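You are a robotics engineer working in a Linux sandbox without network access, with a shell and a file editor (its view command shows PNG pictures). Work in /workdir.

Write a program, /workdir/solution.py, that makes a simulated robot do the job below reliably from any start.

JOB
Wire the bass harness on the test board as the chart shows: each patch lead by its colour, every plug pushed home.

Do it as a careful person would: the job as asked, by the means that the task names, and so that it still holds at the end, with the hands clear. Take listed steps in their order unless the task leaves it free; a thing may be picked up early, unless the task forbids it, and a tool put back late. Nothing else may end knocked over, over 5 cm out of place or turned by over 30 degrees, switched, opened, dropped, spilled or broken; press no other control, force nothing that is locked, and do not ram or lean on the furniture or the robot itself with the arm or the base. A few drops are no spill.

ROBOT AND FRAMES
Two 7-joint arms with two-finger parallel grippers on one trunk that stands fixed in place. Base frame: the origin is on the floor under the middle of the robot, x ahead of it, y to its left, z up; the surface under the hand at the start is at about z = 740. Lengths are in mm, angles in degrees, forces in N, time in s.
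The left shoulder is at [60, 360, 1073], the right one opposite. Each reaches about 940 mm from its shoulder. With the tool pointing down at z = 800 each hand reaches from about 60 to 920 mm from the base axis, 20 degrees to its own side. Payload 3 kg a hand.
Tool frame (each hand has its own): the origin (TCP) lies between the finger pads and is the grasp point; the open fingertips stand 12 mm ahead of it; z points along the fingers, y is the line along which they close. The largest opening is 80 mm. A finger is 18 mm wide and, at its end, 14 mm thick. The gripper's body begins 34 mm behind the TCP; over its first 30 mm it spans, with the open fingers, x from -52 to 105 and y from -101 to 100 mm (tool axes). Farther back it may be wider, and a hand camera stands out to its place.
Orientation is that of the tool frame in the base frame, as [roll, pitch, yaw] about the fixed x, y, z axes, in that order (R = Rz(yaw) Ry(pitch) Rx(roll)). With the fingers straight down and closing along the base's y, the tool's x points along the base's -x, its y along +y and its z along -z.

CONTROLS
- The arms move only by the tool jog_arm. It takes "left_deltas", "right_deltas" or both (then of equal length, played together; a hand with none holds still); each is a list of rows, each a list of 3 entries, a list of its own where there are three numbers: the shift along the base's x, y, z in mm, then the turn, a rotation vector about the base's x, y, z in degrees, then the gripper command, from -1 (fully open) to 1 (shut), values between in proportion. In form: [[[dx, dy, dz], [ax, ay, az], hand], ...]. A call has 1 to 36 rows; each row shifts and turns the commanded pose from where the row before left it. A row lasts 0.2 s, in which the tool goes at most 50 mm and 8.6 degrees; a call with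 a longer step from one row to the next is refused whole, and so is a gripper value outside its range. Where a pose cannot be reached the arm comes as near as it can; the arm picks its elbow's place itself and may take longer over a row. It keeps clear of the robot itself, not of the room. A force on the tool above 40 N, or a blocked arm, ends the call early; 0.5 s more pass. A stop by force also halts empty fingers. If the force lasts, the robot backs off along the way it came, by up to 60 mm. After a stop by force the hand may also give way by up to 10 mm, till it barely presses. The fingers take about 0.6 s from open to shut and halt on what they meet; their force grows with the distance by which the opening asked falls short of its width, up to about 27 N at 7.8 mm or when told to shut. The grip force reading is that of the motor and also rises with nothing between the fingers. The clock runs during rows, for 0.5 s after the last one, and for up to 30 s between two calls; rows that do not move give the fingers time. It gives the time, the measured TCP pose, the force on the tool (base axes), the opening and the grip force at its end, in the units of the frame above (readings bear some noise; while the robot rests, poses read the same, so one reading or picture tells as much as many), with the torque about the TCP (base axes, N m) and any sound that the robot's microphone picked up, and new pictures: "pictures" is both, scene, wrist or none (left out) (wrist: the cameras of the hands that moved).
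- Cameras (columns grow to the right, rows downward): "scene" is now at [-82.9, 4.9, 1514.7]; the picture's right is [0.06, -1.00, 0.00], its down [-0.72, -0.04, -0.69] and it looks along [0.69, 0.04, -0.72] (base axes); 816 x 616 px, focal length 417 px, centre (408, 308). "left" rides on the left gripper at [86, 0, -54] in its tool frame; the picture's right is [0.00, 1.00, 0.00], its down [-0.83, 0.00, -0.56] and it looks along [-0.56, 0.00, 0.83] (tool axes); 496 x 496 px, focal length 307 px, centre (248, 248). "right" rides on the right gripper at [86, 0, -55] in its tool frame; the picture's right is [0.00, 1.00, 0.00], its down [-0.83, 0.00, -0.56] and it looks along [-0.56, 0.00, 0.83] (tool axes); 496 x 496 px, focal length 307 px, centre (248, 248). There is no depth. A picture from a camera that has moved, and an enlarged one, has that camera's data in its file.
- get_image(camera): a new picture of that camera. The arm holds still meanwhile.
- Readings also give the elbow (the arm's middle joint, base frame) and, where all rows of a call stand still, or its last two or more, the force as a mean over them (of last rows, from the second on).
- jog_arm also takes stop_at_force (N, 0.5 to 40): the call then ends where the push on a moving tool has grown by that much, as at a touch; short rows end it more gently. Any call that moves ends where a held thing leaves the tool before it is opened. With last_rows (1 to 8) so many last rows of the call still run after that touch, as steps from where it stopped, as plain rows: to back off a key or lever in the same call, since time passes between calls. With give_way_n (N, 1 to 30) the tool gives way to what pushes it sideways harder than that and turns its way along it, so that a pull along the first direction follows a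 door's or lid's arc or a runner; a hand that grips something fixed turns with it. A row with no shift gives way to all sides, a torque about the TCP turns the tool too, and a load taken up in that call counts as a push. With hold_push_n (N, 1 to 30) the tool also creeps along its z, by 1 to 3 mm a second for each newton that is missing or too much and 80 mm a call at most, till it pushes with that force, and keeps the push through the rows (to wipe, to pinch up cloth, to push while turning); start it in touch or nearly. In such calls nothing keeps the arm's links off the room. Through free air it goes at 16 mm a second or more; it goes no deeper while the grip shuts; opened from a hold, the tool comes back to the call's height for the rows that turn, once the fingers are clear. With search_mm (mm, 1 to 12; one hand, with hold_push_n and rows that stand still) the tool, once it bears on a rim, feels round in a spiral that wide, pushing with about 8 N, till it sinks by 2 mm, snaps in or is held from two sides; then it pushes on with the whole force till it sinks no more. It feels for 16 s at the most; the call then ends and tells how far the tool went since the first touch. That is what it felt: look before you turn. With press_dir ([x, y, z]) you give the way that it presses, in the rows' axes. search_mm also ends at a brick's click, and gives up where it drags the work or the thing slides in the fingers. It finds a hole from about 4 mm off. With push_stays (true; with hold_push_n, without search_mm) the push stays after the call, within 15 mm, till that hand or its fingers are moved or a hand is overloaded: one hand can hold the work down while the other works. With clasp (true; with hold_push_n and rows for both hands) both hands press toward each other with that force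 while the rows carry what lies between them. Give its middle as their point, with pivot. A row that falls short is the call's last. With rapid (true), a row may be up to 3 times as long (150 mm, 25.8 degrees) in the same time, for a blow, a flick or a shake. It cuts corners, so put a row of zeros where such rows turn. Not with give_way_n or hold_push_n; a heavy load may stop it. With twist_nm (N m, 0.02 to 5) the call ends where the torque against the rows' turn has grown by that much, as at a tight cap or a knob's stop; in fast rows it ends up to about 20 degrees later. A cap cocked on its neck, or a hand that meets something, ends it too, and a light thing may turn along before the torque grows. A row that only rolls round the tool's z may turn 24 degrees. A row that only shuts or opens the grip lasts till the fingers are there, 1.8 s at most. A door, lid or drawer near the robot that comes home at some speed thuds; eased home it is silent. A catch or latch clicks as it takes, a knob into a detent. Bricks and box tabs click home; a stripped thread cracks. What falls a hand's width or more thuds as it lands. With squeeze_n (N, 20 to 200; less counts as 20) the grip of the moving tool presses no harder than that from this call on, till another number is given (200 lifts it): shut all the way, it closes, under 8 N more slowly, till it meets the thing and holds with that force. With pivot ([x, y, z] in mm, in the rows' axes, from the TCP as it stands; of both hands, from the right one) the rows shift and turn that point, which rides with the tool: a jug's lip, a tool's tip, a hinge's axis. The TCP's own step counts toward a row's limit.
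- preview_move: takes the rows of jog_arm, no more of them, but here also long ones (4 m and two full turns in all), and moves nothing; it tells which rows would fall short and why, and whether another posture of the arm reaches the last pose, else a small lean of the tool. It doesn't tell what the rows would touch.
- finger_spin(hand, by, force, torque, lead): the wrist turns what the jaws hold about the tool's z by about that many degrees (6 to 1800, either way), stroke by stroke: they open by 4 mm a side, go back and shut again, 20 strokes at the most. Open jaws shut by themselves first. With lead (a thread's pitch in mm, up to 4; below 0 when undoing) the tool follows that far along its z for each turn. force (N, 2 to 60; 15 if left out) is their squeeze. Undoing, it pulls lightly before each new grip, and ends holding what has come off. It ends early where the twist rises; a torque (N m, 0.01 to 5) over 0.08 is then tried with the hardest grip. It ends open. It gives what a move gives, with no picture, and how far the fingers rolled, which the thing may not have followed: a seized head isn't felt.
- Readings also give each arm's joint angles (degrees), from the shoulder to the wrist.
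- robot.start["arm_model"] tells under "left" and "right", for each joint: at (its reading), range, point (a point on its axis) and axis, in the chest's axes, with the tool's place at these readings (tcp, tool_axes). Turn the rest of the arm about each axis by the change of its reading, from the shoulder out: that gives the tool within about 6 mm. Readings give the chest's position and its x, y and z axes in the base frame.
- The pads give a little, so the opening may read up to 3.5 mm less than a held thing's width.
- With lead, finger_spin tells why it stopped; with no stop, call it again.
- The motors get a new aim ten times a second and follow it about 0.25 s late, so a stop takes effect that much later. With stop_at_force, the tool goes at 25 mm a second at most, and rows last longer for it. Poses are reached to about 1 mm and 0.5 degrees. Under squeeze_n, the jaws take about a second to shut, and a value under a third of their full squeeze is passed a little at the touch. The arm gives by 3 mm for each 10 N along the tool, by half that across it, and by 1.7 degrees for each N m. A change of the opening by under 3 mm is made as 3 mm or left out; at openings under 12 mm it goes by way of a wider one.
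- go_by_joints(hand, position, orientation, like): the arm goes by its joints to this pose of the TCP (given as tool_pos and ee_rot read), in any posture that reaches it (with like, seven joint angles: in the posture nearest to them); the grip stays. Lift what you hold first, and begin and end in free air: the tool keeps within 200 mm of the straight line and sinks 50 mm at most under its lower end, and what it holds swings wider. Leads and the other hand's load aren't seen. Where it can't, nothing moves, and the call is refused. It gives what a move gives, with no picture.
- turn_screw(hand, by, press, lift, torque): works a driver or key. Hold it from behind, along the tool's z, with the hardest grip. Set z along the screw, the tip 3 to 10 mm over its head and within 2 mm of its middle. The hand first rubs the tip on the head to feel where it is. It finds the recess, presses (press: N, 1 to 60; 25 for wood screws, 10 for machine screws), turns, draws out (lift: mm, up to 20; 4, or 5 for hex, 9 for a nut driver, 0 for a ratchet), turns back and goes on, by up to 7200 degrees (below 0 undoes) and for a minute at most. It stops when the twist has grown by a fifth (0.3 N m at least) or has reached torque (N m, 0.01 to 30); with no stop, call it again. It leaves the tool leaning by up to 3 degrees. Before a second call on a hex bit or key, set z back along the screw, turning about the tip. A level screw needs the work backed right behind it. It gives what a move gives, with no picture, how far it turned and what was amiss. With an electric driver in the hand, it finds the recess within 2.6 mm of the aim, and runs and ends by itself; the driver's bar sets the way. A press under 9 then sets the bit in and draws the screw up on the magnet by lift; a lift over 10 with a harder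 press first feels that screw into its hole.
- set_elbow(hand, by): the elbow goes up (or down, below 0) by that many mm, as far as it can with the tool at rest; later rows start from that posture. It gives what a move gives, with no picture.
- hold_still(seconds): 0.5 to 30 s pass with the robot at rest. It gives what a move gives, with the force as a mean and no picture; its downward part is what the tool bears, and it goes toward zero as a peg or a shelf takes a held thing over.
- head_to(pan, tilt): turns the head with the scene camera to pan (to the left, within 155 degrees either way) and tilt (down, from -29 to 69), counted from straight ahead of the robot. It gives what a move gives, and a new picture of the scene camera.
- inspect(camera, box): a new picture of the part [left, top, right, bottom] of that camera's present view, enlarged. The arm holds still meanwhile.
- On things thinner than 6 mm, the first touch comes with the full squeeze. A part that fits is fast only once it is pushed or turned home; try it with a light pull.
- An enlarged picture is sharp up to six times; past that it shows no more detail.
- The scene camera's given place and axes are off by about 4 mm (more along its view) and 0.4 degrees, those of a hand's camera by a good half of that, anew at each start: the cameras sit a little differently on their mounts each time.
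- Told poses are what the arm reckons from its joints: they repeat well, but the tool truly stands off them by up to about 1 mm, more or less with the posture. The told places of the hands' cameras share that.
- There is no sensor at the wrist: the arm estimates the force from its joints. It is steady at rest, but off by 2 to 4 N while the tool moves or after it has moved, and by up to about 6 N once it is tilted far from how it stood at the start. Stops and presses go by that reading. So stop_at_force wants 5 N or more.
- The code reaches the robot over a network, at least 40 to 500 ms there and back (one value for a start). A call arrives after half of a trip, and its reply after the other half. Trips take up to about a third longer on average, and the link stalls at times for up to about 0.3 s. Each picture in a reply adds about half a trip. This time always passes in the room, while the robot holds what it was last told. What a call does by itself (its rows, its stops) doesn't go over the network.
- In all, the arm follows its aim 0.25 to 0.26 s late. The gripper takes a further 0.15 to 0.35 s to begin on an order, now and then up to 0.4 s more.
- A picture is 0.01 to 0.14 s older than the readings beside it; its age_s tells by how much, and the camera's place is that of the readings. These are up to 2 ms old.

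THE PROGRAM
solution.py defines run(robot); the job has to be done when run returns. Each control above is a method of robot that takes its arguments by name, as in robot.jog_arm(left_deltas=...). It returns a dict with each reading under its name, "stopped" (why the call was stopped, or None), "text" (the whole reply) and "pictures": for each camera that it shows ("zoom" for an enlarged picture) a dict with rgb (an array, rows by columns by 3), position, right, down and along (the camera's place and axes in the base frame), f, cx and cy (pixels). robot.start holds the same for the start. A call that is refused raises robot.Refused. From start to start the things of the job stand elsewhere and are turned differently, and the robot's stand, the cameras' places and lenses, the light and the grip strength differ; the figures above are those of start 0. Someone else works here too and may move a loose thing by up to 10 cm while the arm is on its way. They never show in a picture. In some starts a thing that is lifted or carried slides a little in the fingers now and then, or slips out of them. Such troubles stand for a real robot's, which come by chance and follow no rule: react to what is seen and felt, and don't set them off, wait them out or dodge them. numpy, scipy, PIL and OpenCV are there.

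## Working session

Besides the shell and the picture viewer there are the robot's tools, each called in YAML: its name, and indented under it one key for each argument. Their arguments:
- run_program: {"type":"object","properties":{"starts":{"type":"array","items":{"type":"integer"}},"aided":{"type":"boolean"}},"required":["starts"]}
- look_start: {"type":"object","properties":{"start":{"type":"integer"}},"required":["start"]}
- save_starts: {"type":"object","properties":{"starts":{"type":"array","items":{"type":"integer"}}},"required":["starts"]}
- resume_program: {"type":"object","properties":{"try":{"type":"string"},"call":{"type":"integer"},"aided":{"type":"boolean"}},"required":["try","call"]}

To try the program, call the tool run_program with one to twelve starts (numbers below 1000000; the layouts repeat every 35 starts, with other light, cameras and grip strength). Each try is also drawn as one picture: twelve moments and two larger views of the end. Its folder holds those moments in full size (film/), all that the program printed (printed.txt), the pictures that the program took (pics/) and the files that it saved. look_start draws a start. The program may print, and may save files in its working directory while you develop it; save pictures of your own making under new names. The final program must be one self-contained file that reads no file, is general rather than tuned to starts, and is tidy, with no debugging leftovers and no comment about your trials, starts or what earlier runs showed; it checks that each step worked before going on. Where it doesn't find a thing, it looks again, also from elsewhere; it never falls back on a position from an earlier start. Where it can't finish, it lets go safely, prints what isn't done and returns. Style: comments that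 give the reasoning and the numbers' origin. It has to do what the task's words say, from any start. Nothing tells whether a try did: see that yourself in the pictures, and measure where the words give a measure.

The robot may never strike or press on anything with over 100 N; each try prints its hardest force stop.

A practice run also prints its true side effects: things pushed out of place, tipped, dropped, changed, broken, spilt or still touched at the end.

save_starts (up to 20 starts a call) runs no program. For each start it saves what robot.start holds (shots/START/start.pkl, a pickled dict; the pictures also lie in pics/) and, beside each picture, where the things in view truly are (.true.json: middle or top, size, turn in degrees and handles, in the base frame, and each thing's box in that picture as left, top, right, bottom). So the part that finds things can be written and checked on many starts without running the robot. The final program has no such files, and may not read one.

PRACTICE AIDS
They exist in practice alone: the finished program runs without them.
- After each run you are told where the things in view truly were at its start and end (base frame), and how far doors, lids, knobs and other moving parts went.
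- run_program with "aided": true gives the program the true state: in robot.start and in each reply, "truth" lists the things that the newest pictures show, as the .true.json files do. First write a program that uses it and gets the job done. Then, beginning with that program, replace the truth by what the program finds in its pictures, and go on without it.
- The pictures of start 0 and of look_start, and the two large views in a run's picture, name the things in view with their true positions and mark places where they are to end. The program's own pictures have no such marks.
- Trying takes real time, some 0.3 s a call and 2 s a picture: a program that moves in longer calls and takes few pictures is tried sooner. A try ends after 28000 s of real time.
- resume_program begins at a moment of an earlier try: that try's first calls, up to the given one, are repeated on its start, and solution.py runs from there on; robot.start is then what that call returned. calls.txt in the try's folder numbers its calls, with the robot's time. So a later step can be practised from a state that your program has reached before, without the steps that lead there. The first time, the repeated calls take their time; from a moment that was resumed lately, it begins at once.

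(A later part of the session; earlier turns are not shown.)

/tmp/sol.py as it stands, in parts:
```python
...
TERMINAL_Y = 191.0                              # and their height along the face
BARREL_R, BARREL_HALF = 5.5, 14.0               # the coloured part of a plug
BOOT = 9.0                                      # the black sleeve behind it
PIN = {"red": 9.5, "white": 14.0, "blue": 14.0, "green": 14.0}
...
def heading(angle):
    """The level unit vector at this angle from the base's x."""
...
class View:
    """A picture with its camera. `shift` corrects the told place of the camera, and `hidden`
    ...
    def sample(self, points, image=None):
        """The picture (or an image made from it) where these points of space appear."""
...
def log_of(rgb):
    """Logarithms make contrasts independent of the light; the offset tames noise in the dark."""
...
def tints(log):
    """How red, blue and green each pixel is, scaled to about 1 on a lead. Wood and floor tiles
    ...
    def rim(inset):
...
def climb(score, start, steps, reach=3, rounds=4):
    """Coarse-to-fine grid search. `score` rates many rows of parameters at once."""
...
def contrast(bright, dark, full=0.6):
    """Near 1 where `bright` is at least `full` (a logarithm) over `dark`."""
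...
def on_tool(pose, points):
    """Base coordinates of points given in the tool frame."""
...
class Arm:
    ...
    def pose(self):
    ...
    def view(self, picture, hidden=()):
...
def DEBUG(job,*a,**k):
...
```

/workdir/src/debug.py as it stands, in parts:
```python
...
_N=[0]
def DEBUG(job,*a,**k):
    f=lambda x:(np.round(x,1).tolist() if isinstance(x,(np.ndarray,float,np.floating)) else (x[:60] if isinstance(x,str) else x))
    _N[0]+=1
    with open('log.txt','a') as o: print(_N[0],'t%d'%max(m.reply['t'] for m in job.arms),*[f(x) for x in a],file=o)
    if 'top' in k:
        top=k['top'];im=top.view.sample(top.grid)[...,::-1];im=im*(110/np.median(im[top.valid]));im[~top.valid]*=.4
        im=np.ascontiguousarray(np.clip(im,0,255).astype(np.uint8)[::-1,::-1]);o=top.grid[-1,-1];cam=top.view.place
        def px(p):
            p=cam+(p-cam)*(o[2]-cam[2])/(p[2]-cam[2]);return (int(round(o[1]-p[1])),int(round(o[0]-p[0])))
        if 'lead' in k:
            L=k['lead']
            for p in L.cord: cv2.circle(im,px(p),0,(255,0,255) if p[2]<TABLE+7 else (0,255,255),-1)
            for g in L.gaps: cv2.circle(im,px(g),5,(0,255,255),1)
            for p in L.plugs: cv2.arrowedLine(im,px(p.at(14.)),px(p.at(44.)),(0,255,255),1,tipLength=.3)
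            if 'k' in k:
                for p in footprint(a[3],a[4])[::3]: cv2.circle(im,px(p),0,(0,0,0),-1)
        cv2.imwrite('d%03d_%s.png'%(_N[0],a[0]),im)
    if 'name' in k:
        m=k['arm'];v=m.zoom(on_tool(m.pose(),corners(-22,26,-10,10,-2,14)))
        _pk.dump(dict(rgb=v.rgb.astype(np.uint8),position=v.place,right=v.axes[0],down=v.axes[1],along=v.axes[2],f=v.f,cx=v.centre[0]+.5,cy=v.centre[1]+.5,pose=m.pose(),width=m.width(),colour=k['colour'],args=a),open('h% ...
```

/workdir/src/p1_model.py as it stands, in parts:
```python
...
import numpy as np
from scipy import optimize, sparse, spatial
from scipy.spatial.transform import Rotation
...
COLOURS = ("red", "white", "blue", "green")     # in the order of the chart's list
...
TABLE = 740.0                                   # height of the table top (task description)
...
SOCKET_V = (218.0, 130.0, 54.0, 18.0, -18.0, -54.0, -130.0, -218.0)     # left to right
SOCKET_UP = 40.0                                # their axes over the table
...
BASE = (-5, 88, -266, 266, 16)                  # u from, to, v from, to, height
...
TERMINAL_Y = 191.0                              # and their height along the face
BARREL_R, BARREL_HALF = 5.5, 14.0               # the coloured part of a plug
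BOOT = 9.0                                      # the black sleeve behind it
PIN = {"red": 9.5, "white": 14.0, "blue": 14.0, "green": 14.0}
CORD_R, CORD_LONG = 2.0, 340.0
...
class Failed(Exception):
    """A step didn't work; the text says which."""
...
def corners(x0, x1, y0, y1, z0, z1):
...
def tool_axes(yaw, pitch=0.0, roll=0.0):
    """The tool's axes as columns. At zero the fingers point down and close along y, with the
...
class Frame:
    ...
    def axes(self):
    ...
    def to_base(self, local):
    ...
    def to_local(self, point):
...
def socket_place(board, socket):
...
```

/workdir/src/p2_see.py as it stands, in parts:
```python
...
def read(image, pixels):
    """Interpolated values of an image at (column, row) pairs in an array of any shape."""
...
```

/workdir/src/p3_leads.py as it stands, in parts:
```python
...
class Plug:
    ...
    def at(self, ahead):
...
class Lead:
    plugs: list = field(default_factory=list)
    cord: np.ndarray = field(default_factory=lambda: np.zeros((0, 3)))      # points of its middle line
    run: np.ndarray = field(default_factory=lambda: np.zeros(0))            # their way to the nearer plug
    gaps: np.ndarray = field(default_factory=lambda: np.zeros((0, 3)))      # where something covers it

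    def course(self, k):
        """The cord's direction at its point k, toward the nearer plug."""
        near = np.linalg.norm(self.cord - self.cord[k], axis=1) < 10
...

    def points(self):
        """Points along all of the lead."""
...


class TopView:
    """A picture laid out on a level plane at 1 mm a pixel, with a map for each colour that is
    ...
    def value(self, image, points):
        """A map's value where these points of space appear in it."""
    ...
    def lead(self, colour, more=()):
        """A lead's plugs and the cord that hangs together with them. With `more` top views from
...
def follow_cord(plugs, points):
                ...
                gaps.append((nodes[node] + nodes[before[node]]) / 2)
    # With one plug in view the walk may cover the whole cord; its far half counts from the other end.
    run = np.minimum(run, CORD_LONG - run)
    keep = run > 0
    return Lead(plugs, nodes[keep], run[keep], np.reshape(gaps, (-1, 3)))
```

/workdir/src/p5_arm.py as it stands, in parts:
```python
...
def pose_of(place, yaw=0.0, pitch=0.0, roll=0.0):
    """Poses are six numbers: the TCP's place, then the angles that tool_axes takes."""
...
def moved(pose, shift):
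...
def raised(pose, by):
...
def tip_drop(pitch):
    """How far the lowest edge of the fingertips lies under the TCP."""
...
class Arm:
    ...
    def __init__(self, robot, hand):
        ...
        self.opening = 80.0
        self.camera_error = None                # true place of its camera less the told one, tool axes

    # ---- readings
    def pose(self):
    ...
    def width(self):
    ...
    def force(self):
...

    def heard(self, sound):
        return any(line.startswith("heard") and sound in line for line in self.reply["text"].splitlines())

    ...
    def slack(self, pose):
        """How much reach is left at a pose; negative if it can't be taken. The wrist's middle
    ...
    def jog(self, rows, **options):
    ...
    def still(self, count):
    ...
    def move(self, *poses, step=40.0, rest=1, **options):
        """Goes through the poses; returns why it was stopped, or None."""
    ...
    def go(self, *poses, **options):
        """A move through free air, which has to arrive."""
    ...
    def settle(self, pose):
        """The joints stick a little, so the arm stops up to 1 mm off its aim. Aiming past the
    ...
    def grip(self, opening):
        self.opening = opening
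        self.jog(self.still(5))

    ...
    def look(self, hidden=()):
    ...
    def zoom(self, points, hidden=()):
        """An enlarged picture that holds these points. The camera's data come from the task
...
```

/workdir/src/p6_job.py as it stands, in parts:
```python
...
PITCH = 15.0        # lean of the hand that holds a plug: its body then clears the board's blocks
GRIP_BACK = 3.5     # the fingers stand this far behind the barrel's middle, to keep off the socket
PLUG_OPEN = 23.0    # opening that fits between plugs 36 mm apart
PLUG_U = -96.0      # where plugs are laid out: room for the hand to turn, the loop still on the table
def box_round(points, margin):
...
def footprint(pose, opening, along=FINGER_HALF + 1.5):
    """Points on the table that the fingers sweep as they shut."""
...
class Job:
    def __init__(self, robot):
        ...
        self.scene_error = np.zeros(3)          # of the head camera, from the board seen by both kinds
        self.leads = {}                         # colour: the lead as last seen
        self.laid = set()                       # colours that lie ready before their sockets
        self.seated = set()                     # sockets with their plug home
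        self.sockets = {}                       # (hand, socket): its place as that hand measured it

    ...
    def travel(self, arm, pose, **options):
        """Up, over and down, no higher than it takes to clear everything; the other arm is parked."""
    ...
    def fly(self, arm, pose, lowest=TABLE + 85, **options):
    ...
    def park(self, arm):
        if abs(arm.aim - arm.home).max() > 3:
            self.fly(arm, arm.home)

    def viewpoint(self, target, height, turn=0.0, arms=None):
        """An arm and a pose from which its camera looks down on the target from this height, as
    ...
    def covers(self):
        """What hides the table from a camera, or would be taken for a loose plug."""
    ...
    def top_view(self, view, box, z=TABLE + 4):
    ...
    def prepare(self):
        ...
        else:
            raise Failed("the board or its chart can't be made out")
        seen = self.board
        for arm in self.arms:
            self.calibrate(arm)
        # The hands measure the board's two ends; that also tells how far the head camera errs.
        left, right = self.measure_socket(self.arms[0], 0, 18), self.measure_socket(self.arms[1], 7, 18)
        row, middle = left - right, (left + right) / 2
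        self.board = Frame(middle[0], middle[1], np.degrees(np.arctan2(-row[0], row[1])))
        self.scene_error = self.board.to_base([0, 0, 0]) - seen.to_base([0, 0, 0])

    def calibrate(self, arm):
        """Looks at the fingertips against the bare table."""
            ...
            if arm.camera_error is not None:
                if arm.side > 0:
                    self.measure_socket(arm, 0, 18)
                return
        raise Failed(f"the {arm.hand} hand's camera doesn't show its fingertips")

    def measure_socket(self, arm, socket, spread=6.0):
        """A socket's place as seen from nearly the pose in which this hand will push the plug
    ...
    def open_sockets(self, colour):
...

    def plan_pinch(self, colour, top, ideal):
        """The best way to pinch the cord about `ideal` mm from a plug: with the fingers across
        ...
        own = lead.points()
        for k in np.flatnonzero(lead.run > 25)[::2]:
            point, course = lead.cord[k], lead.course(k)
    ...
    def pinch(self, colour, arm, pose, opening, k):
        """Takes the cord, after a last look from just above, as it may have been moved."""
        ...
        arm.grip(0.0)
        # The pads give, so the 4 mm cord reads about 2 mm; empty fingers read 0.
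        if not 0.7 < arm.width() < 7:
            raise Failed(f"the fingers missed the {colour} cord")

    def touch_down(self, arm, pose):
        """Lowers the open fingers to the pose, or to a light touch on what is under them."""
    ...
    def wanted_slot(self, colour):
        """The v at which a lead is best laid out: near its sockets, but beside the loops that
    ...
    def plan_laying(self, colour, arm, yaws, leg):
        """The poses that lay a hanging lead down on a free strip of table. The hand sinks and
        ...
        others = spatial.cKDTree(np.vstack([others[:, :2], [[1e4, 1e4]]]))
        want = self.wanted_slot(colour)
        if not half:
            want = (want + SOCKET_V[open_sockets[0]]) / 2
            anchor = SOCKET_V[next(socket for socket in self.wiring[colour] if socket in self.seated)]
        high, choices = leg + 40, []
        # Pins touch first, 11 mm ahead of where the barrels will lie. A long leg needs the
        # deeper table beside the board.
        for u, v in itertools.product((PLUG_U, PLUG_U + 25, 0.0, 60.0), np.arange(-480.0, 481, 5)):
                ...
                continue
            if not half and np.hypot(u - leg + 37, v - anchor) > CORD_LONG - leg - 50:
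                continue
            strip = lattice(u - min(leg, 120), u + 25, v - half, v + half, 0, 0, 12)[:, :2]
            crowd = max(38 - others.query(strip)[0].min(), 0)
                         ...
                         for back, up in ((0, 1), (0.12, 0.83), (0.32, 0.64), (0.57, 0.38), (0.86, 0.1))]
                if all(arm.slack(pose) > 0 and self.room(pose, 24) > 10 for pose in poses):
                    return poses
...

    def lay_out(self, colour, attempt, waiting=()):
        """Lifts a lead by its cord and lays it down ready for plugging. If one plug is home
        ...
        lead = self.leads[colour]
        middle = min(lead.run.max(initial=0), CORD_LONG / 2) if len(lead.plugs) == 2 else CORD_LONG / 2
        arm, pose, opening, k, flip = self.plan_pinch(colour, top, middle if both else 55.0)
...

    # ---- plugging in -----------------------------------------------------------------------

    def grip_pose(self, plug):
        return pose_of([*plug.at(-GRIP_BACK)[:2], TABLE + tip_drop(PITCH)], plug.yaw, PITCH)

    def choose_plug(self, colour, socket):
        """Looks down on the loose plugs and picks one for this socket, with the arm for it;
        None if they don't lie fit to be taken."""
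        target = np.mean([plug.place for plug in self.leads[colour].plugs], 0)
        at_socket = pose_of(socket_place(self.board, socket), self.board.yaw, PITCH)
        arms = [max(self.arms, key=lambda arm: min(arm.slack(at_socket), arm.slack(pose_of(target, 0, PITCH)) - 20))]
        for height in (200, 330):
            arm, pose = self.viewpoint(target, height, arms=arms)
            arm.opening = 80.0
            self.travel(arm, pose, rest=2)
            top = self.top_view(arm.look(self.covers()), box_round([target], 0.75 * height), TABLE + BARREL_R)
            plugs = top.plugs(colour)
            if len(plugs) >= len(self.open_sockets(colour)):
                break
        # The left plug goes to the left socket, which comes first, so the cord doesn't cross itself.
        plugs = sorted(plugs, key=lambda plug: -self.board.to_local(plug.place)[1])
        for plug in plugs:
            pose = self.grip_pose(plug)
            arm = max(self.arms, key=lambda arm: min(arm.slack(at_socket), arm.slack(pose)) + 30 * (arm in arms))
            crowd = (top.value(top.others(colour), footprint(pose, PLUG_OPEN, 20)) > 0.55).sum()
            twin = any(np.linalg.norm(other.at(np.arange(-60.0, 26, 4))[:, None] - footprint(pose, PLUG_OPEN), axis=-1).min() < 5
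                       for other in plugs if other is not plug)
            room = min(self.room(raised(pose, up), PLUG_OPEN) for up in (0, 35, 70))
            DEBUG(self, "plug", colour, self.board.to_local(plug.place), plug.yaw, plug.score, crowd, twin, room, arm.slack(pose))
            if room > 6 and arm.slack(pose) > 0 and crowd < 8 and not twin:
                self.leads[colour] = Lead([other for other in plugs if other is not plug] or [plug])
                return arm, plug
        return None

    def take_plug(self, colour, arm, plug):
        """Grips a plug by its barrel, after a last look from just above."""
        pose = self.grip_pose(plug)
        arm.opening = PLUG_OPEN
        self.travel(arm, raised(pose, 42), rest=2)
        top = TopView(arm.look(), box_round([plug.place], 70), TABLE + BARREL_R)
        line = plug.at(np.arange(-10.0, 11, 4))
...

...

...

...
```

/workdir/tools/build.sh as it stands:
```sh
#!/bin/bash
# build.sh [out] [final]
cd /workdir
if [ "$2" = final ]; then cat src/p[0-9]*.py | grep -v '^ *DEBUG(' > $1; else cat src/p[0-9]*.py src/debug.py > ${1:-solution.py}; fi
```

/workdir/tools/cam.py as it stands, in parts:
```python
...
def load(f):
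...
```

View /workdir/v/a.png

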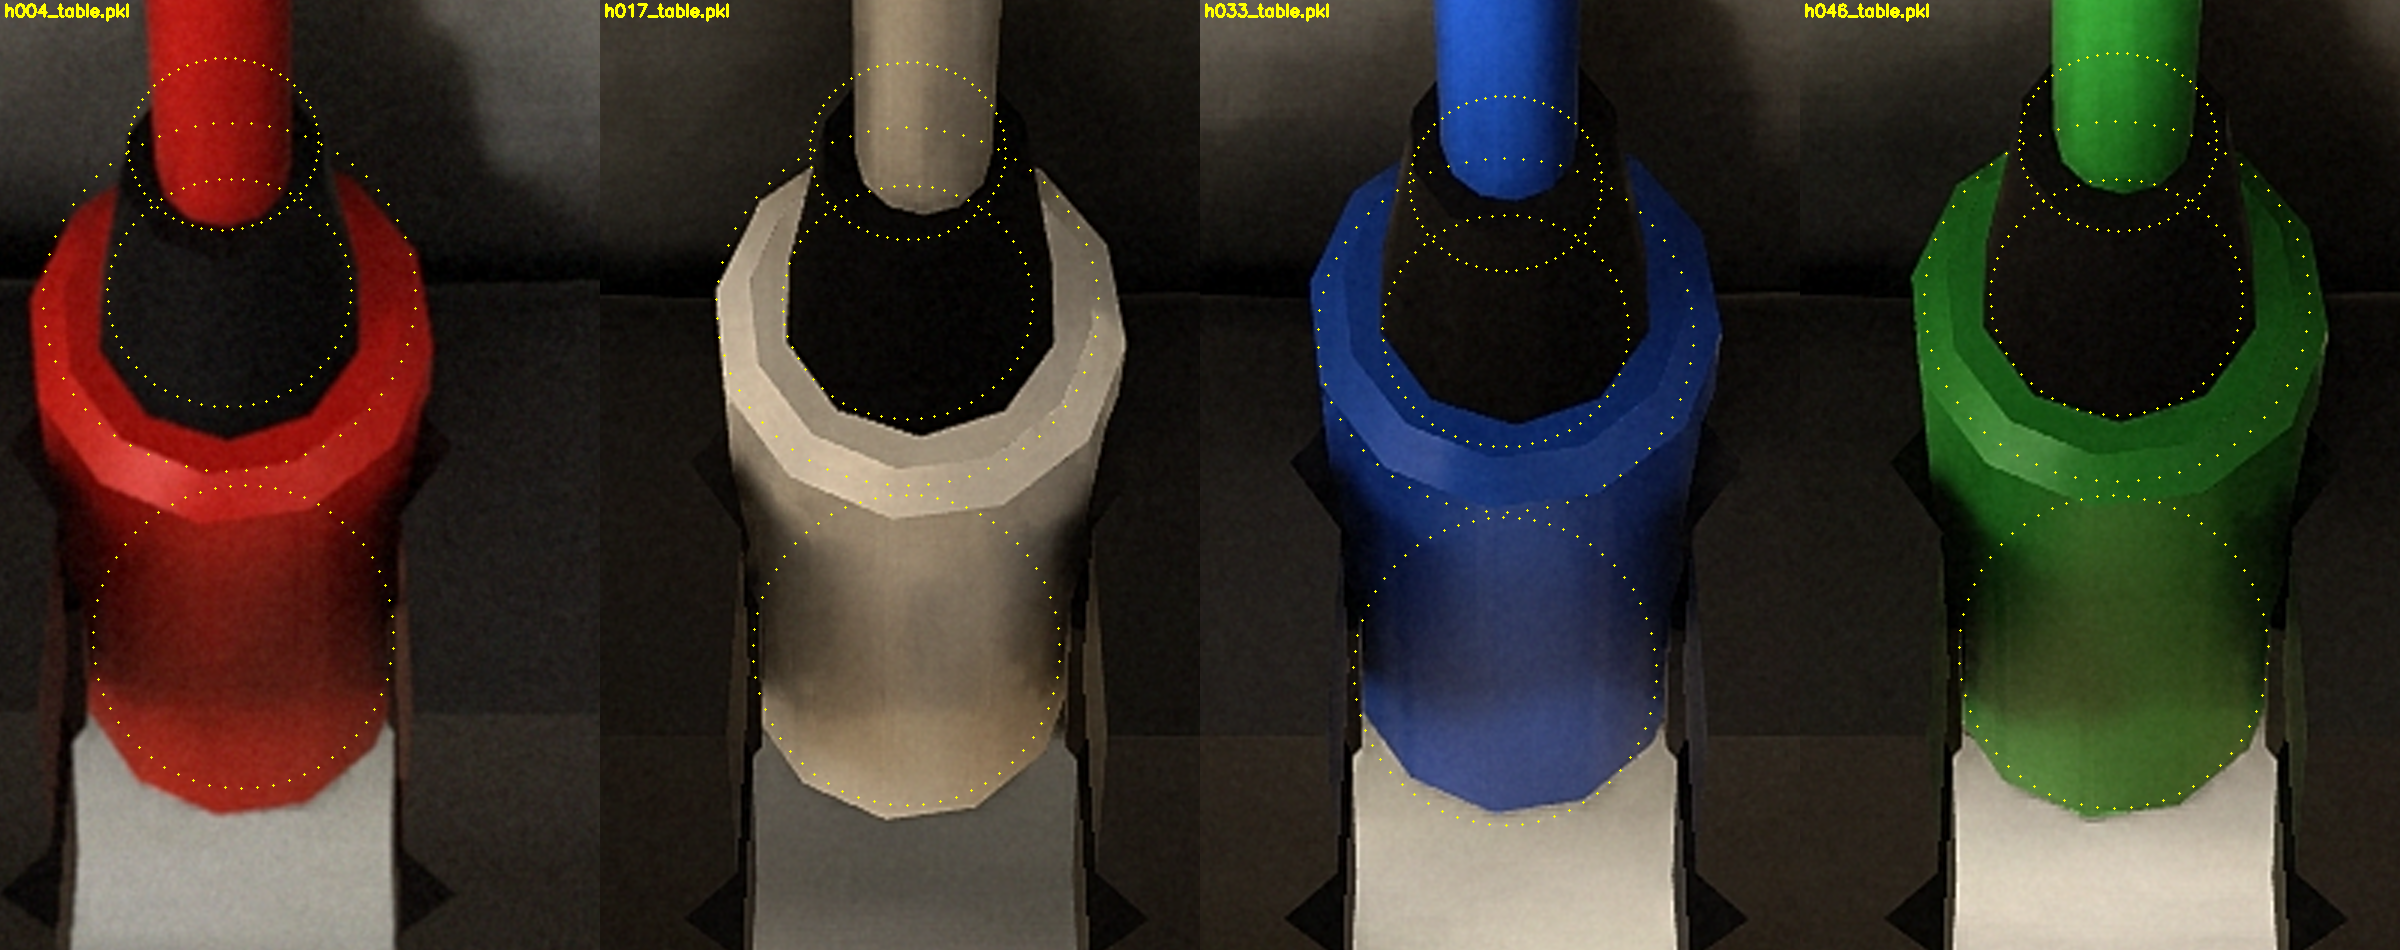

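```bash
cd /workdir; python3 - <<'E'
import json,glob
f=sorted(glob.glob('shots/2/pics/*scene*.true.json'))[0]
d=json.load(open(f))
for t in (d if isinstance(d,list) else d.get('things',d)): print(str(t)[:260])
E
cat >> src/p4_close.py <<'E'


def find_held_plug(view, pose, colour):
    """The middle of the barrel between the fingers and how far its pin points upward; or None.
    The barrel hides the pin, but three arcs fix the plug: the rear rim against the pads (its
    size gives the distance), the foot of the black boot, and the front rim."""
    log = log_of(cv2.GaussianBlur(view.rgb, (0, 0), 1.0))
    image = log.mean(-1) if colour == "white" else tints(log)[colour]
    # Each arc: place along the plug, radius, angles from the top, +1 if the plug's colour is inside.
    arcs = ((1 - BARREL_HALF, BARREL_R - 0.1, np.r_[-105:-64:5, 65:106:5], 1),
            (-BARREL_HALF, BOOT_R, np.r_[-85:86:10], -1),
            (BARREL_HALF - 1, BARREL_R - 0.1, np.r_[-45:46:5], 1))
    along, radius, turn, inside = (np.concatenate([np.broadcast_to(arc[k], arc[2].shape) for arc in arcs])[:, None]
                                   for k in range(4))
    forward, left, up = heading(pose[3]), heading(pose[3] + 90), np.array([0, 0, 1.0])
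    start = on_tool(pose, [0, 0, 9]) - (BARREL_HALF - 1) * forward
    sight = (start - view.place) / np.linalg.norm(start - view.place)
    ways = np.array([np.cross(sight, left), sight, left])

    def plug(tries):
        """The rear face's middle and the plug's axis, from steps across and along the sight."""
        tilt = np.radians(tries[..., :1])
        return start + tries[..., 1:] @ ways[:tries.shape[-1] - 1], np.cos(tilt) * forward + np.sin(tilt) * up

    def score(tries, gap):
        rear, axis = plug(tries[:, None])
        middle = rear + (along + BARREL_HALF) * axis
        out = np.sin(np.radians(turn)) * left + np.cos(np.radians(turn)) * np.cross(axis, left)
        return contrast(view.sample(middle + (radius - inside * gap) * out, image),
                        view.sample(middle + (radius + inside * gap) * out, image)).mean(1)

    rough, _ = climb(lambda tries, scale: score(tries, 0.7), np.zeros(3), [2.2, 0.7, 1.0], reach=11, rounds=1)
    best, rating = climb(lambda tries, scale: score(tries, max(0.4 * scale, 0.15)), np.r_[rough, 0], [1.0, 0.3, 1.5, 0.3])
    rear, axis = plug(best)
    DEBUG(None, "fit", best, rating)
    return (rear + BARREL_HALF * axis, float(best[0])) if rating > 0.4 else None
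E
sed -i 's/^BARREL_R, BARREL_HALF = 5.5, 14.0 /BARREL_R, BARREL_HALF = 6.0, 14.0 /; s/^BOOT = 9.0                                      #/BOOT, BOOT_R = 9.0, 3.8                         #/' src/p1_model.py
tools/build.sh /tmp/sol.py; cat > tools/t_held.py <<'E'
import pickle,glob,sys,time,numpy as np,cv2
sys.path.insert(0,'tools');sys.path.insert(0,'/tmp')
import sol
from sol import *
L=[]
sol.DEBUG=lambda *a,**k:L.append(a)
for f in sorted(glob.glob(sys.argv[1])):
    d=pickle.load(open(f,'rb'));v=View(d);pose=d['pose']
    t=time.time();r=find_held_plug(v,pose,d['colour']);t=time.time()-t
    s=''
    if r:
        o=r[0]-pose[:3];s='a %.1f y %.1f h %.1f tilt %.1f  z %.1f'%(o@heading(pose[3]),o@heading(pose[3]+90),-o[2],r[1],r[0][2])
    print(f.split('/')[-1][:-4].ljust(12),d['colour'].ljust(6),s,' rating %.2f'%L[-1][-1],np.round(d['args'][1],1) if 'table' in f else '','%.2fs'%t)
E
python3 tools/t_held.py 'runs/017_start2/h*.pkl'
```

```text
{'name': 'red patch lead', 'centre': [638.0, 317.0, 743.0], 'corners': [[575.0, 302.0, 742.0], [718.0, 295.0, 745.0], [719.0, 333.0, 745.0], [574.0, 334.0, 742.0]], 'top_z': 746.0, 'box': [266, 302, 289, 341]}
{'name': 'red plug', 'centre': [741.0, 332.0, 746.0], 'size': [11.0, 11.0, 46.0], 'yaw': -92.0, 'tilt': 90, 'foot_top_z': [740.0, 751.0], 'box': [275, 293, 280, 303]}
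{'name': 'red plug', 'centre': [739.0, 294.0, 746.0], 'size': [11.0, 11.0, 46.0], 'yaw': -92.0, 'tilt': 90, 'foot_top_z': [740.0, 751.0], 'box': [287, 292, 292, 303]}
{'name': 'white patch lead', 'centre': [584.0, -365.0, 743.0], 'corners': [[520.0, -340.0, 742.0], [640.0, -426.0, 745.0], [661.0, -395.0, 745.0], [534.0, -316.0, 742.0]], 'top_z': 746.0, 'box': [490, 299, 517, 336]}
{'name': 'white plug', 'centre': [681.0, -408.0, 746.0], 'size': [11.0, 11.0, 51.0], 'yaw': -125.0, 'tilt': 90, 'foot_top_z': [740.0, 751.0], 'box': [503, 290, 510, 299]}
{'name': 'white plug', 'centre': [659.0, -440.0, 746.0], 'size': [11.0, 11.0, 51.0], 'yaw': -125.0, 'tilt': 90, 'foot_top_z': [740.0, 751.0], 'box': [515, 294, 521, 303]}
{'name': 'blue patch lead', 'centre': [529.0, 128.0, 743.0], 'corners': [[462.0, 118.0, 742.0], [608.0, 102.0, 745.0], [611.0, 140.0, 745.0], [462.0, 146.0, 742.0]], 'top_z': 746.0, 'box': [329, 324, 349, 368]}
{'name': 'blue plug', 'centre': [635.0, 138.0, 746.0], 'size': [11.0, 11.0, 51.0], 'yaw': -95.0, 'tilt': 90, 'foot_top_z': [740.0, 751.0], 'box': [334, 312, 339, 324]}
{'name': 'blue plug', 'centre': [631.0, 100.0, 746.0], 'size': [11.0, 11.0, 51.0], 'yaw': -95.0, 'tilt': 90, 'foot_top_z': [740.0, 751.0], 'box': [347, 312, 352, 324]}
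{'name': 'green patch lead', 'centre': [656.0, -522.0, 743.0], 'corners': [[588.0, -533.0, 742.0], [735.0, -548.0, 745.0], [738.0, -510.0, 745.0], [588.0, -504.0, 742.0]], 'top_z': 746.0, 'box': [531, 281, 556, 315]}
{'name': 'green plug', 'centre': [762.0, -512.0, 746.0], 'size': [11.0, 11.0, 51.0], 'yaw': -95.0, 'tilt': 90, 'foot_top_z': [740.0, 751.0], 'box': [526, 271, 532, 282]}
{'name': 'green plug', 'centre': [758.0, -550.0, 746.0], 'size': [11.0, 11.0, 51.0], 'yaw': -95.0, 'tilt': 90, 'foot_top_z': [740.0, 751.0], 'box': [537, 271, 543, 281]}
h004_table   red    a 1.1 y 0.0 h 7.6 tilt -0.4  z 746.9  rating 0.79 [3.4 9.  0. ] 0.21s
h005_front   red    a 1.6 y 0.1 h 8.2 tilt 3.3  z 781.1  rating 0.74  0.14s
h007_in      red    a 1.3 y 0.5 h 8.6 tilt 1.8  z 779.9  rating 0.72  0.14s
h010_table   red    a 0.7 y 0.0 h 8.1 tilt 0.7  z 746.3  rating 0.72 [3.  8.9 0. ] 0.14s
h011_front   red    a 0.9 y -0.0 h 7.9 tilt 1.1  z 780.9  rating 0.72  0.14s
h013_in      red    a 0.4 y -0.0 h 7.0 tilt 4.4  z 781.7  rating 0.67  0.14s
h017_table   white  a 1.8 y 0.4 h 3.8 tilt 17.4  z 750.6  rating 0.73 [3.1 8.9 0. ] 0.14s
h018_front   white  a 1.7 y 0.2 h 4.6 tilt 14.7  z 784.3  rating 0.91  0.14s
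h020_in      white  a 1.8 y -0.0 h 7.3 tilt 3.6  z 781.6  rating 0.92  0.14s
h023_table   white  a 1.8 y 0.5 h 8.2 tilt -0.4  z 746.1  rating 0.81 [3.1 8.8 0. ] 0.14s
h024_front   white  a 1.1 y -0.0 h 4.5 tilt 13.1  z 784.6  rating 0.92  0.14s
h026_in      white  a 1.6 y -0.1 h 7.1 tilt 4.0  z 781.4  rating 0.92  0.14s
h033_table   blue   a 1.0 y 0.2 h 8.4 tilt 0.0  z 746.1  rating 0.79 [5. 9. 0.] 0.13s
h034_front   blue   a 0.8 y 0.2 h 8.4 tilt 0.4  z 780.6  rating 0.82  0.14s
h036_in      blue   a 0.9 y 0.2 h 8.2 tilt 0.0  z 780.4  rating 0.72  0.14s
h039_table   blue   a -0.6 y 0.2 h 7.4 tilt 0.5  z 746.8  rating 0.87 [1.9 8.7 0. ] 0.19s
h040_front   blue   a -0.2 y -0.1 h 7.9 tilt 0.9  z 780.3  rating 0.80  0.14s
h042_in      blue   a -0.6 y -0.2 h 7.9 tilt 0.3  z 780.3  rating 0.70  0.14s
h046_table   green  a 0.7 y 0.0 h 8.1 tilt 0.1  z 746.1  rating 0.72 [2.4 8.7 0. ] 0.14s
h047_front   green  a 0.6 y 0.1 h 8.0 tilt 0.2  z 779.6  rating 0.83  0.14s
h049_in      green  a -0.3 y 0.0 h 7.5 tilt -0.2  z 780.7  rating 0.73  0.14s
h056_table   green  a 1.7 y -0.1 h 12.3 tilt -20.1  z 744.7  rating 0.72 [ 4.1 11.5  0. ] 0.14s
h057_front   green  a 1.2 y -0.3 h 9.1 tilt -7.8  z 782.8  rating 0.79  0.14s
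h059_in      green  a 1.6 y -0.2 h 9.1 tilt -7.8  z 783.9  rating 0.80  0.14s
h062_table   green  a 1.8 y -0.1 h 8.1 tilt -0.2  z 746.2  rating 0.72 [3.7 8.8 0. ] 0.14s
h071_table   green  a 1.5 y -0.6 h 8.0 tilt 1.1  z 746.4  rating 0.81 [4.6 8.9 0. ] 0.14s
h072_front   green  a 2.1 y -0.2 h 8.3 tilt 1.0  z 780.7  rating 0.79  0.14s
h074_in      green  a 1.9 y -0.0 h 8.1 tilt 0.5  z 780.3  rating 0.74  0.14s
```

```bash
cd /workdir; python3 - <<'E'
import re
p='src/p1_model.py';s=open(p).read()
s=s.replace("""BARREL_R, BARREL_HALF = 6.0, 14.0               # the coloured part of a plug
""","""BARREL_R, BARREL_HALF = 5.5, 14.0               # the coloured part of a plug
RIM_R = 6.0                                     # its outline at the ends
""")
s=s.replace("from scipy import optimize, sparse, spatial","from scipy import sparse, spatial")
open(p,'w').write(s)

p='src/p2_see.py';s=open(p).read()
s=re.sub(r"    def ray\(self, pixel\):.*?keepdims=True\)\n\n","",s,flags=re.S)
open(p,'w').write(s)

p='src/p3_leads.py';s=open(p).read()
s=s.replace("""    # With one plug in view the walk may cover the whole cord; its far half counts from the other end.
    run = np.minimum(run, CORD_LONG - run)
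    keep = run > 0
""","""    keep = (run > 0) & (run < CORD_LONG)
""")
s=s.replace("# their way to the nearer plug","# their way to the nearer of these plugs")
open(p,'w').write(s)

p='src/p4_close.py';s=open(p).read()
s=s.replace("BARREL_R - 0.1","RIM_R")
s=s.replace("""    log = log_of(cv2.GaussianBlur(view.rgb, (0, 0), 1.0))
    image = log.mean(-1) if colour == "white" else tints(log)[colour]
""","""    image = plug_map(view, colour)
""")
s=s.replace('''def find_held_plug(''','''def plug_map(view, colour):
    """A picture in which this colour of plug stands about 1 over black things."""
    log = log_of(cv2.GaussianBlur(view.rgb, (0, 0), 1.0))
    return log.mean(-1) / 1.6 if colour == "white" else tints(log)[colour]


def plug_gap(view, board, colour, hole):
    """How far the plug in a socket stands off from home, or None if no plug of this colour is in
    it. Seen from above, the step from the barrel to the black boot tells."""
    image, gaps = plug_map(view, colour), np.arange(-4.0, PIN[colour] - 1, 0.25)

    def level(steps):
        line = (steps - 2 * BARREL_HALF - gaps[:, None])[..., None] * heading(board.yaw)
        return view.sample(hole + line + [0, 0, BOOT_R - 0.5], image).mean(1)

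    boot = level(-np.arange(0.5, 4, 0.5))
    best = (level(np.arange(0.5, 4, 0.5)) - boot).argmax()
    DEBUG(None, "gap", colour, gaps[best], (level(np.arange(1.0, 18)) - boot)[best] * 10)
    return gaps[best] if (level(np.arange(1.0, 18)) - boot)[best] > 0.45 else None


def find_held_plug(''')
open(p,'w').write(s)

p='src/p5_arm.py';s=open(p).read()
s=s.replace("""        self.camera_error = None                # true place of its camera less the told one, tool axes
""","""        self.camera_error = None                # true place of its camera less the told one, tool axes
        self.set_down_at = self.aim             # where what it holds goes if a step fails
""")
s=s.replace("""    def heard(self, sound):""","""    def holds(self):
        \"\"\"Shut fingers read 0 when empty; the pads give, so the 4 mm cord reads about 2.\"\"\"
        return self.opening == 0 and self.width() > 0.7

    def heard(self, sound):""")
s=s.replace("""        self.opening = opening
        self.jog(self.still(5))""","""        self.opening, self.set_down_at = opening, self.aim
        self.jog(self.still(5))""")
open(p,'w').write(s)

p='src/p6_job.py';s=open(p).read()
a=s.index("    # ---- plugging in ---")
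s=s[:a]+'''    # ---- plugging in -----------------------------------------------------------------------

    def look_for_plugs(self, colour):
        """The loose plugs of a lead that was laid out, from left to right, and the top view."""
        target, sockets = self.laid[colour], self.open_sockets(colour)
        at_socket = pose_of(socket_place(self.board, sockets[0]), self.board.yaw, PITCH)
        arm = max(self.arms, key=lambda arm: min(arm.slack(at_socket), arm.slack(pose_of(target, 0, PITCH)) - 20))
        for height in (200, 330):
            arm, pose = self.viewpoint(target, height, arms=[arm])
            arm.opening = 80.0
            self.travel(arm, pose, rest=2)
            top = self.top_view(arm.look(self.covers()), box_round([target], 0.75 * height), TABLE + BARREL_R)
            plugs = top.plugs(colour)
            if len(plugs) >= len(sockets):
                break
        return sorted(plugs, key=lambda plug: -self.board.to_local(plug.place)[1]), top

    def plan_grip(self, colour, plug, socket, top, twin):
        """An arm, a pose and an opening to take this plug with, or None. The hand may stand askew
        to keep its body off the board, as the fingers turn the light plug straight."""
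        at_socket = pose_of(socket_place(self.board, socket), self.board.yaw, PITCH)
        strangers = top.others(colour)
        for askew, pitch in sorted(itertools.product((0, -10, 10, -20, 20), (PITCH, PITCH + 10)),
                                   key=lambda way: abs(way[0]) + 1.5 * way[1]):
            pose = pose_of(plug.place - GRIP_BACK * heading(plug.yaw + askew), plug.yaw + askew, pitch)
            pose[:3] += 9 * (np.sin(np.radians(PITCH)) - np.sin(np.radians(pitch))) * heading(pose[3])
            pose[2] = TABLE + tip_drop(pitch)
            opening = PLUG_OPEN + 0.35 * abs(askew)
            spot = footprint(pose, opening, 16)
            beside = abs((spot - plug.place) @ heading(plug.yaw + 90)) > BARREL_R + 4
            crowd = (top.value(strangers, spot) > 0.55).sum() + (top.value(top.maps[colour], spot[beside]) > 0.55).sum()
            on_twin = len(twin) and spatial.cKDTree(spot).query(twin)[0].min() < 3
            room = min(self.room(raised(pose, up), opening) for up in (0, 35, 70))
            arm = max(self.arms, key=lambda arm: min(arm.slack(at_socket), arm.slack(pose)) + 30 * (not arm.parked()))
            DEBUG(self, "grip?", askew, pitch, crowd, on_twin, room, arm.slack(pose))
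            if crowd < 8 and not on_twin and room > 6 and arm.slack(pose) > 0:
                return arm, pose, opening
        return None

    def plug_in(self, colour):
        """Puts one of a lead's loose plugs into its socket. If none lies fit to be taken, the
        lead is marked to be laid out anew."""
        (plugs, top), sockets = self.look_for_plugs(colour), self.open_sockets(colour)
        DEBUG(self, "plugs", colour, *[np.r_[self.board.to_local(p.place)[:2], p.yaw, 10 * p.score] for p in plugs], top=top, lead=Lead(plugs))
        choices = []
        for k, socket in itertools.product(range(len(plugs)), sockets):
            # The shortest way disturbs the other plug least, unless it takes the cord over that plug.
            v, others = self.board.to_local(plugs[k].place)[1], plugs[:k] + plugs[k + 1:]
            cost = abs(SOCKET_V[socket] - v)
            if others and len(sockets) == 2:
                outward = (SOCKET_V[socket] - self.board.to_local(others[0].place)[1]) * (1 - 2 * k)
                cost += 1000 * (socket != sockets[k]) + 300 * (outward < 33)
            choices.append((cost, k, socket, others))
        for _, k, socket, others in sorted(choices):
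            plan = self.plan_grip(colour, plugs[k], socket, top, Lead(others).points())
            if plan:
                arm, pose, opening = plan
                self.measure_socket(arm, socket)
                self.take_plug(colour, plugs[k], arm, pose, opening)
                self.push_home(arm, colour, socket)
                self.laid[colour] = (others or plugs)[0].place
                return
        del self.laid[colour]

    def take_plug(self, colour, plug, arm, pose, opening):
        """Grips a plug by its barrel, after a last look from just above, and lifts it."""
        arm.opening = opening
        self.travel(arm, raised(pose, 42), rest=2)
        top = TopView(arm.look(), box_round([plug.place], 70), TABLE + BARREL_R)
        shifts = np.arange(-9, 9.1, 0.5)[:, None] * heading(plug.yaw + 90)
        found = top.value(top.maps[colour], plug.at(np.arange(-10.0, 11, 4)) + shifts[:, None]).mean(1)
        found = np.convolve(found, np.ones(15) / 15, "same")
        DEBUG(self, "hover", found.max() * 10, shifts[found.argmax()])
        if found.max() < 0.25 or np.linalg.norm(shifts[found.argmax()]) > 4:
            raise Failed(f"the {colour} plug isn't where it was")
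        self.touch_down(arm, pose)
        self.shut_on_plug(arm, colour)
        arm.go(raised(arm.aim, 15), step=8, rest=0)
        arm.go(raised(arm.aim, SOCKET_UP + 5), step=22, rest=0)

    def shut_on_plug(self, arm, colour):
        arm.grip(0.0)
        if not 9.0 < arm.width() < 12.0:        # the 11 mm barrel reads a little over 10
            raise Failed(f"the fingers missed the {colour} plug")

    def pose_for(self, hold, pin_tip):
        """The pose that holds the plug level and square to the board with its tip at this place."""
        tip, pitch = hold
        return pose_of(pin_tip - tool_axes(self.board.yaw, pitch) @ tip, self.board.yaw, pitch)

    def planned_hold(self, colour, pitch):
        """A hold is the pin's tip in the tool frame and the pitch at which the plug is level.
        This is the one that a plug lying flat on the table gives."""
        tip = [GRIP_BACK + BARREL_HALF + PIN[colour], 0, BARREL_R - tip_drop(pitch)]
        return tip @ tool_axes(0, pitch), pitch

    def measure_hold(self, arm, colour):
        """The true hold; a plug may have been taken tilted, or have slid."""
        pose = arm.pose()
        if arm.width() < 9:
            raise Failed(f"the {colour} plug slipped out of the fingers")
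        view = arm.zoom(on_tool(pose, corners(-22, 26, -10, 10, -2, 14)))
        found = find_held_plug(view, pose, colour)
        DEBUG(self, "held", found and found[0] - pose[:3], found and found[1], arm.width(), view=view, arm=arm, colour=colour)
        # Past these pitches the hand's body would meet the board, or its camera the cords.
        if found is None or not 3 < pose[4] - found[1] < 33:
            raise Failed(f"the {colour} plug sits badly in the fingers")
        middle, tilt = found
        axis = np.cos(np.radians(tilt)) * heading(pose[3]) + [0, 0, np.sin(np.radians(tilt))]
        return (middle + (BARREL_HALF + PIN[colour]) * axis - pose[:3]) @ tool_axes(*pose[3:]), pose[4] - tilt

    def push_home(self, arm, colour, socket):
        """Pushes the held plug in till it is heard to snap. The socket's funnel takes a pin that
        is 1.5 mm off; after a miss the plug is measured again, then aimed round about."""
        hole, (forward, left, up) = self.sockets[arm.hand, socket], self.board.axes()
        hold = self.planned_hold(colour, arm.set_down_at[4])
        # From 40 mm before the socket the camera sees the plug against the board's dark face.
        stand_off = self.pose_for(hold, hole - 40 * forward)
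        arm.go(raised(stand_off, max(arm.aim[2] - stand_off[2], 0)), stand_off, step=22, rest=2)
        for aside, higher in ((0, 0), (0, 0), (0, -1.3), (0, 1.3), (1.3, 0), (-1.3, 0)):
            hold = self.measure_hold(arm, colour)
            mouth = self.pose_for(hold, hole + aside * left + higher * up)
            arm.go(moved(mouth, -12 * forward), moved(mouth, -5 * forward), step=10)
            arm.settle(moved(mouth, -5 * forward))
            start = arm.aim
            # 9 N lies over the force reading's error; a plug snaps at 15 N and slides in the
            # fingers at 27 N. The arm gives 3 mm on the way, so it is aimed that much past home.
            stopped = arm.move(moved(start, 10 * forward), step=1.2, stop_at_force=9)
            entered = (arm.pose() - mouth)[:3] @ forward > 2.5 or not stopped
            DEBUG(self, "enter", socket, stopped, arm.pose() - mouth, arm.force())
            if entered:
                arm.move(moved(start, (PIN[colour] + 9.5) * forward), step=1.0, stop_at_force=20)
                DEBUG(self, "push", arm.reply["stopped"], arm.heard("snap"), arm.pose() - moved(mouth, PIN[colour] * forward), arm.force())
                if arm.heard("snap"):
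                    self.seated.add(socket)
                    arm.move(moved(arm.pose(), -0.5 * forward))
                    arm.grip(19.0)
                    arm.go(moved(arm.aim, 40 * up - 6 * forward), step=14, rest=0)
                    return
            arm.go(start, step=3, rest=0)
            arm.go(self.pose_for(hold, hole - 40 * forward), step=10, rest=2)
        raise Failed(f"the {colour} plug won't go into socket {socket + 1}")

    def push_again(self, colour, socket):
        """Takes a plug that stands in its socket but isn't home, draws it out and pushes it in."""
        forward, gap = heading(self.board.yaw), self.proud.pop(socket)
        place = socket_place(self.board, socket)
        arm = max(self.arms, key=lambda arm: arm.slack(pose_of(place, self.board.yaw, PITCH)))
        hole = self.sockets.setdefault((arm.hand, socket), place)
        pose = self.pose_for(self.planned_hold(colour, PITCH), hole + (PIN[colour] - gap) * forward)
        arm.opening = PLUG_OPEN
        self.travel(arm, raised(pose, 35))
        arm.go(pose, step=4, stop_at_force=9)
        self.shut_on_plug(arm, colour)
        arm.set_down_at = pose_of(self.board.to_base([PLUG_U, SOCKET_V[socket], tip_drop(PITCH)]), self.board.yaw, PITCH)
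        arm.go(moved(pose, -20 * forward), step=3, rest=0)
        self.push_home(arm, colour, socket)

    def check_sockets(self, colours):
        """Looks down on these leads' sockets and notes which plugs are home, and which stand proud."""
        colour_of = {socket: colour for colour in colours for socket in self.wiring[colour]}
        for half in (range(4), range(4, 8)):
            sockets = [socket for socket in half if socket in colour_of]
            if not sockets:
                continue
            holes = np.array([socket_place(self.board, socket) for socket in sockets])
            arm, pose = self.viewpoint((holes[0] + holes[-1]) / 2 - 45 * heading(self.board.yaw), 250)
            arm.opening = 80.0
            self.travel(arm, pose, rest=2)
            view = arm.zoom(holes[:, None] + corners(-55, 5, -12, 12, 0, 0))
            DEBUG(self, "check", sockets, view=view, arm=arm, colour="all")
            for socket, hole in zip(sockets, holes):
                gap = plug_gap(view, self.board, colour_of[socket], hole)
                self.seated.discard(socket)
                self.proud.pop(socket, None)
                if gap is not None and gap < 2.5:       # the measure itself errs by 1.5 mm
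                    self.seated.add(socket)
                elif gap is not None:
                    self.proud[socket] = gap

    # ---- the whole -------------------------------------------------------------------------

    def let_go(self):
        """Sets down what the hands hold, opens them and lifts them clear."""
        for arm in self.arms:
            if arm.holds():
                above = raised(arm.set_down_at, max(arm.aim[2] - arm.set_down_at[2], 0))
                arm.move(above, raised(arm.set_down_at, 2), step=5, stop_at_force=12)
            if not arm.parked():
                arm.grip(max(arm.opening, 20.0))
                arm.move(raised(arm.aim, 45), step=14)

    def wire(self, colour):
        """Does whichever step a lead needs next, till both its plugs are home."""
        layings = troubles = 0
        doubt = False
        while (doubt or self.open_sockets(colour)) and layings + troubles < 14:
            proud = [socket for socket in self.wiring[colour] if socket in self.proud]
            try:
                if doubt:
                    self.check_sockets([colour])
                    doubt = False
                elif proud:
                    self.push_again(colour, proud[0])
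                elif colour in self.laid:
                    self.plug_in(colour)
                else:
                    layings += 1
                    self.lay_out(colour, layings - 1)
            except Failed as trouble:
                print(f"Trying again: {trouble}.")
                DEBUG(self, "TROUBLE", str(trouble))
                troubles += 1
                doubt = any((arm.hand, socket) in self.sockets for arm in self.arms for socket in self.wiring[colour])
                if troubles % 2 == 0:
                    self.laid.pop(colour, None)
                self.let_go()


def run(robot):
    job = Job(robot)
    try:
        job.prepare()
        for _ in range(3):
            for colour in COLOURS:
                job.wire(colour)
            job.check_sockets(COLOURS)
            if len(job.seated) == len(SOCKET_V):
                break
        for arm in job.arms:
            job.park(arm)
    except (Failed, robot.Refused) as trouble:
        print(f"Stopped: {trouble}.")
        job.let_go()
    undone = [colour for colour in COLOURS if not job.wiring or job.open_sockets(colour)]
    print(f"Not done, these leads aren't home: {', '.join(undone)}." if undone else "All eight plugs are home.")
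'''
s=s.replace("GRIP_BACK = 3.5 ","GRIP_BACK = 4.5 ")
s=s.replace("""        self.leads = {}                         # colour: the lead as last seen
        self.laid = set()                       # colours that lie ready before their sockets
        self.seated = set()                     # sockets with their plug home
""","""        self.whole = None                       # that camera's last whole picture
        self.leads = {}                         # colour: the lead as last seen
        self.clutter = {}                       # colour: points of it that the head camera saw
        self.laid = {}                          # colour: where its loose plugs lie ready
        self.seated = set()                     # sockets with their plug home
        self.proud = {}                         # socket: how far its plug stands off from home
""")
s=s.replace("""        if abs(arm.aim - arm.home).max() > 3:
            self.fly(arm, arm.home)""","""        if not arm.parked():
            self.fly(arm, arm.home)""")
s=s.replace("""        seen = self.board
        for arm in self.arms:
            self.calibrate(arm)
        # The hands measure the board's two ends; that also tells how far the head camera errs.
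        left, right = self.measure_socket(self.arms[0], 0, 18), self.measure_socket(self.arms[1], 7, 18)
        row, middle = left - right, (left + right) / 2
""","""        # The hands measure the board's two ends; that also tells how far the head camera errs.
        seen, ends = self.board, []
        for arm, socket in zip(self.arms, (0, 7)):
            self.calibrate(arm)
            ends.append(self.measure_socket(arm, socket, 18))
        row, middle = ends[0] - ends[1], np.mean(ends, 0)
""")
s=s.replace("""                if arm.side > 0:
                    self.measure_socket(arm, 0, 18)
                return""","""                return""")
s=s.replace("""        for k in np.flatnonzero(lead.run > 25)[::2]:""","""        for k in np.flatnonzero((lead.run > 20) & (lead.run < farthest))[::2]:""")
s=s.replace("def plan_pinch(self, colour, top, ideal):","def plan_pinch(self, colour, top, ideal, farthest):")
s=s.replace("""        # The pads give, so the 4 mm cord reads about 2 mm; empty fingers read 0.
        if not 0.7 < arm.width() < 7:""","""        if not arm.holds() or arm.width() > 4.8:        # more than one cord""")
# laying
a=s.index("        want = self.wanted_slot(colour)");b=s.index("        high, choices = leg + 40, []")
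s=s[:a]+"""        want = self.wanted_slot(colour)
        if not half:
            want = (want + SOCKET_V[open_sockets[0]]) / 2
        # The cord leaves a seated plug here, and must stay slack.
        anchors = [self.board.to_base([-2 * BARREL_HALF - BOOT, SOCKET_V[socket], SOCKET_UP])
                   for socket in self.wiring[colour] if socket in self.seated]
"""+s[b:]
s=s.replace("""            if not half and np.hypot(u - leg + 37, v - anchor) > CORD_LONG - leg - 50:
                continue
""","")
s=s.replace("""                if all(arm.slack(pose) > 0 and self.room(pose, 24) > 10 for pose in poses):""","""                taut = any(np.linalg.norm(pose[:3] - anchor) > CORD_LONG - leg - 40 for pose in poses for anchor in anchors)
                if not taut and all(arm.slack(pose) > 0 and self.room(pose, 24) > 10 for pose in poses):""")
a=s.index("        middle = min(lead.run.max(initial=0)");b=s.index("    # ---- plugging in ---")
s=s[:a]+'''        if both:
            middle = min(lead.run.max(initial=0), CORD_LONG / 2) if len(lead.plugs) == 2 else CORD_LONG / 2
            arm, pose, opening, k, flip = self.plan_pinch(colour, top, middle, CORD_LONG - 20)
            leg = max(lead.run[k], CORD_LONG - lead.run[k])
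        else:
            arm, pose, opening, k, flip = self.plan_pinch(colour, top, (50, 25, 80)[attempt % 3], 120)
            leg = lead.run[k]
        # The loop is laid with its top across the way it is drawn, a loose end along it.
        yaws = self.board.yaw + (np.array([90, -90]) if both else np.array([flip, flip - 360]))
        path = self.plan_laying(colour, arm, sorted(yaws, key=lambda yaw: abs(yaw - pose[3])), leg)
        DEBUG(self, "pinch", colour, arm.hand, pose, opening, lead.run[k], lead.run.max(), path[0], top=top, lead=lead, k=k)
        self.laid.pop(colour, None)
        self.pinch(colour, arm, pose, opening, k)

        # Straight up, so that the plugs clear the board; then before the board, and along it.
        # A cord that has caught on something mustn't be torn, so the lift stops at 15 N.
        u, v, _ = self.board.to_local(pose[:3])
        over = 25 if not both else 95 if u > -60 and abs(v) < BASE[3] + 70 else 40
        up = raised(pose, path[0][2] + over - pose[2])
        back = pose_of(self.board.to_base([np.clip(u, -170, -110), v, up[2] - TABLE]), pose[3])
        arm.go(up, step=5, rest=0, stop_at_force=15)
        if arm.holds():
            careful = dict(step=28) if both else dict(step=5, stop_at_force=15)
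            arm.go(back, raised(path[0], min(over, 40)), rest=4, **careful)
        if not arm.holds():
            raise Failed(f"the {colour} lead slipped out of the fingers")
        arm.set_down_at = path[-1]
        arm.go(*path, step=18)
        arm.grip(22.0)
        arm.go(raised(arm.aim, 60), step=20, rest=0)
        self.laid[colour] = path[-1][:3] + leg * heading(self.board.yaw)

'''+s[b:]
open(p,'w').write(s)

p='src/p5_arm.py';s=open(p).read()
s=s.replace("""    def holds(self):""","""    def parked(self):
        return abs(self.aim - self.home).max() < 3

    def holds(self):""")
open(p,'w').write(s)

p='src/debug.py';s=open(p).read()
s=s.replace("""    with open('log.txt','a') as o: print(_N[0],'t%d'%max(m.reply['t'] for m in job.arms),""","""    with open('log.txt','a') as o: print(_N[0],'t%d'%max(m.reply['t'] for m in job.arms) if job else '  ',""")
a=s.index("    if 'name' in k:")
s=s[:a]+"""    if 'view' in k:
        m=k['arm'];v=k['view']
        _pk.dump(dict(rgb=v.rgb.astype(np.uint8),position=v.place,right=v.axes[0],down=v.axes[1],along=v.axes[2],f=v.f,cx=v.centre[0]+.5,cy=v.centre[1]+.5,pose=m.pose(),width=m.width(),colour=k['colour'],args=a,board=(job.board.x,job.board.y,job.board.yaw)),open('h%03d_%s.pkl'%(_N[0],a[0]),'wb'))
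"""
open(p,'w').write(s)
E
tools/build.sh; python3 -m pyflakes solution.py 2>&1 | head; python3 -c "import solution"
```

```text
python3.13: No module named pyflakes
```

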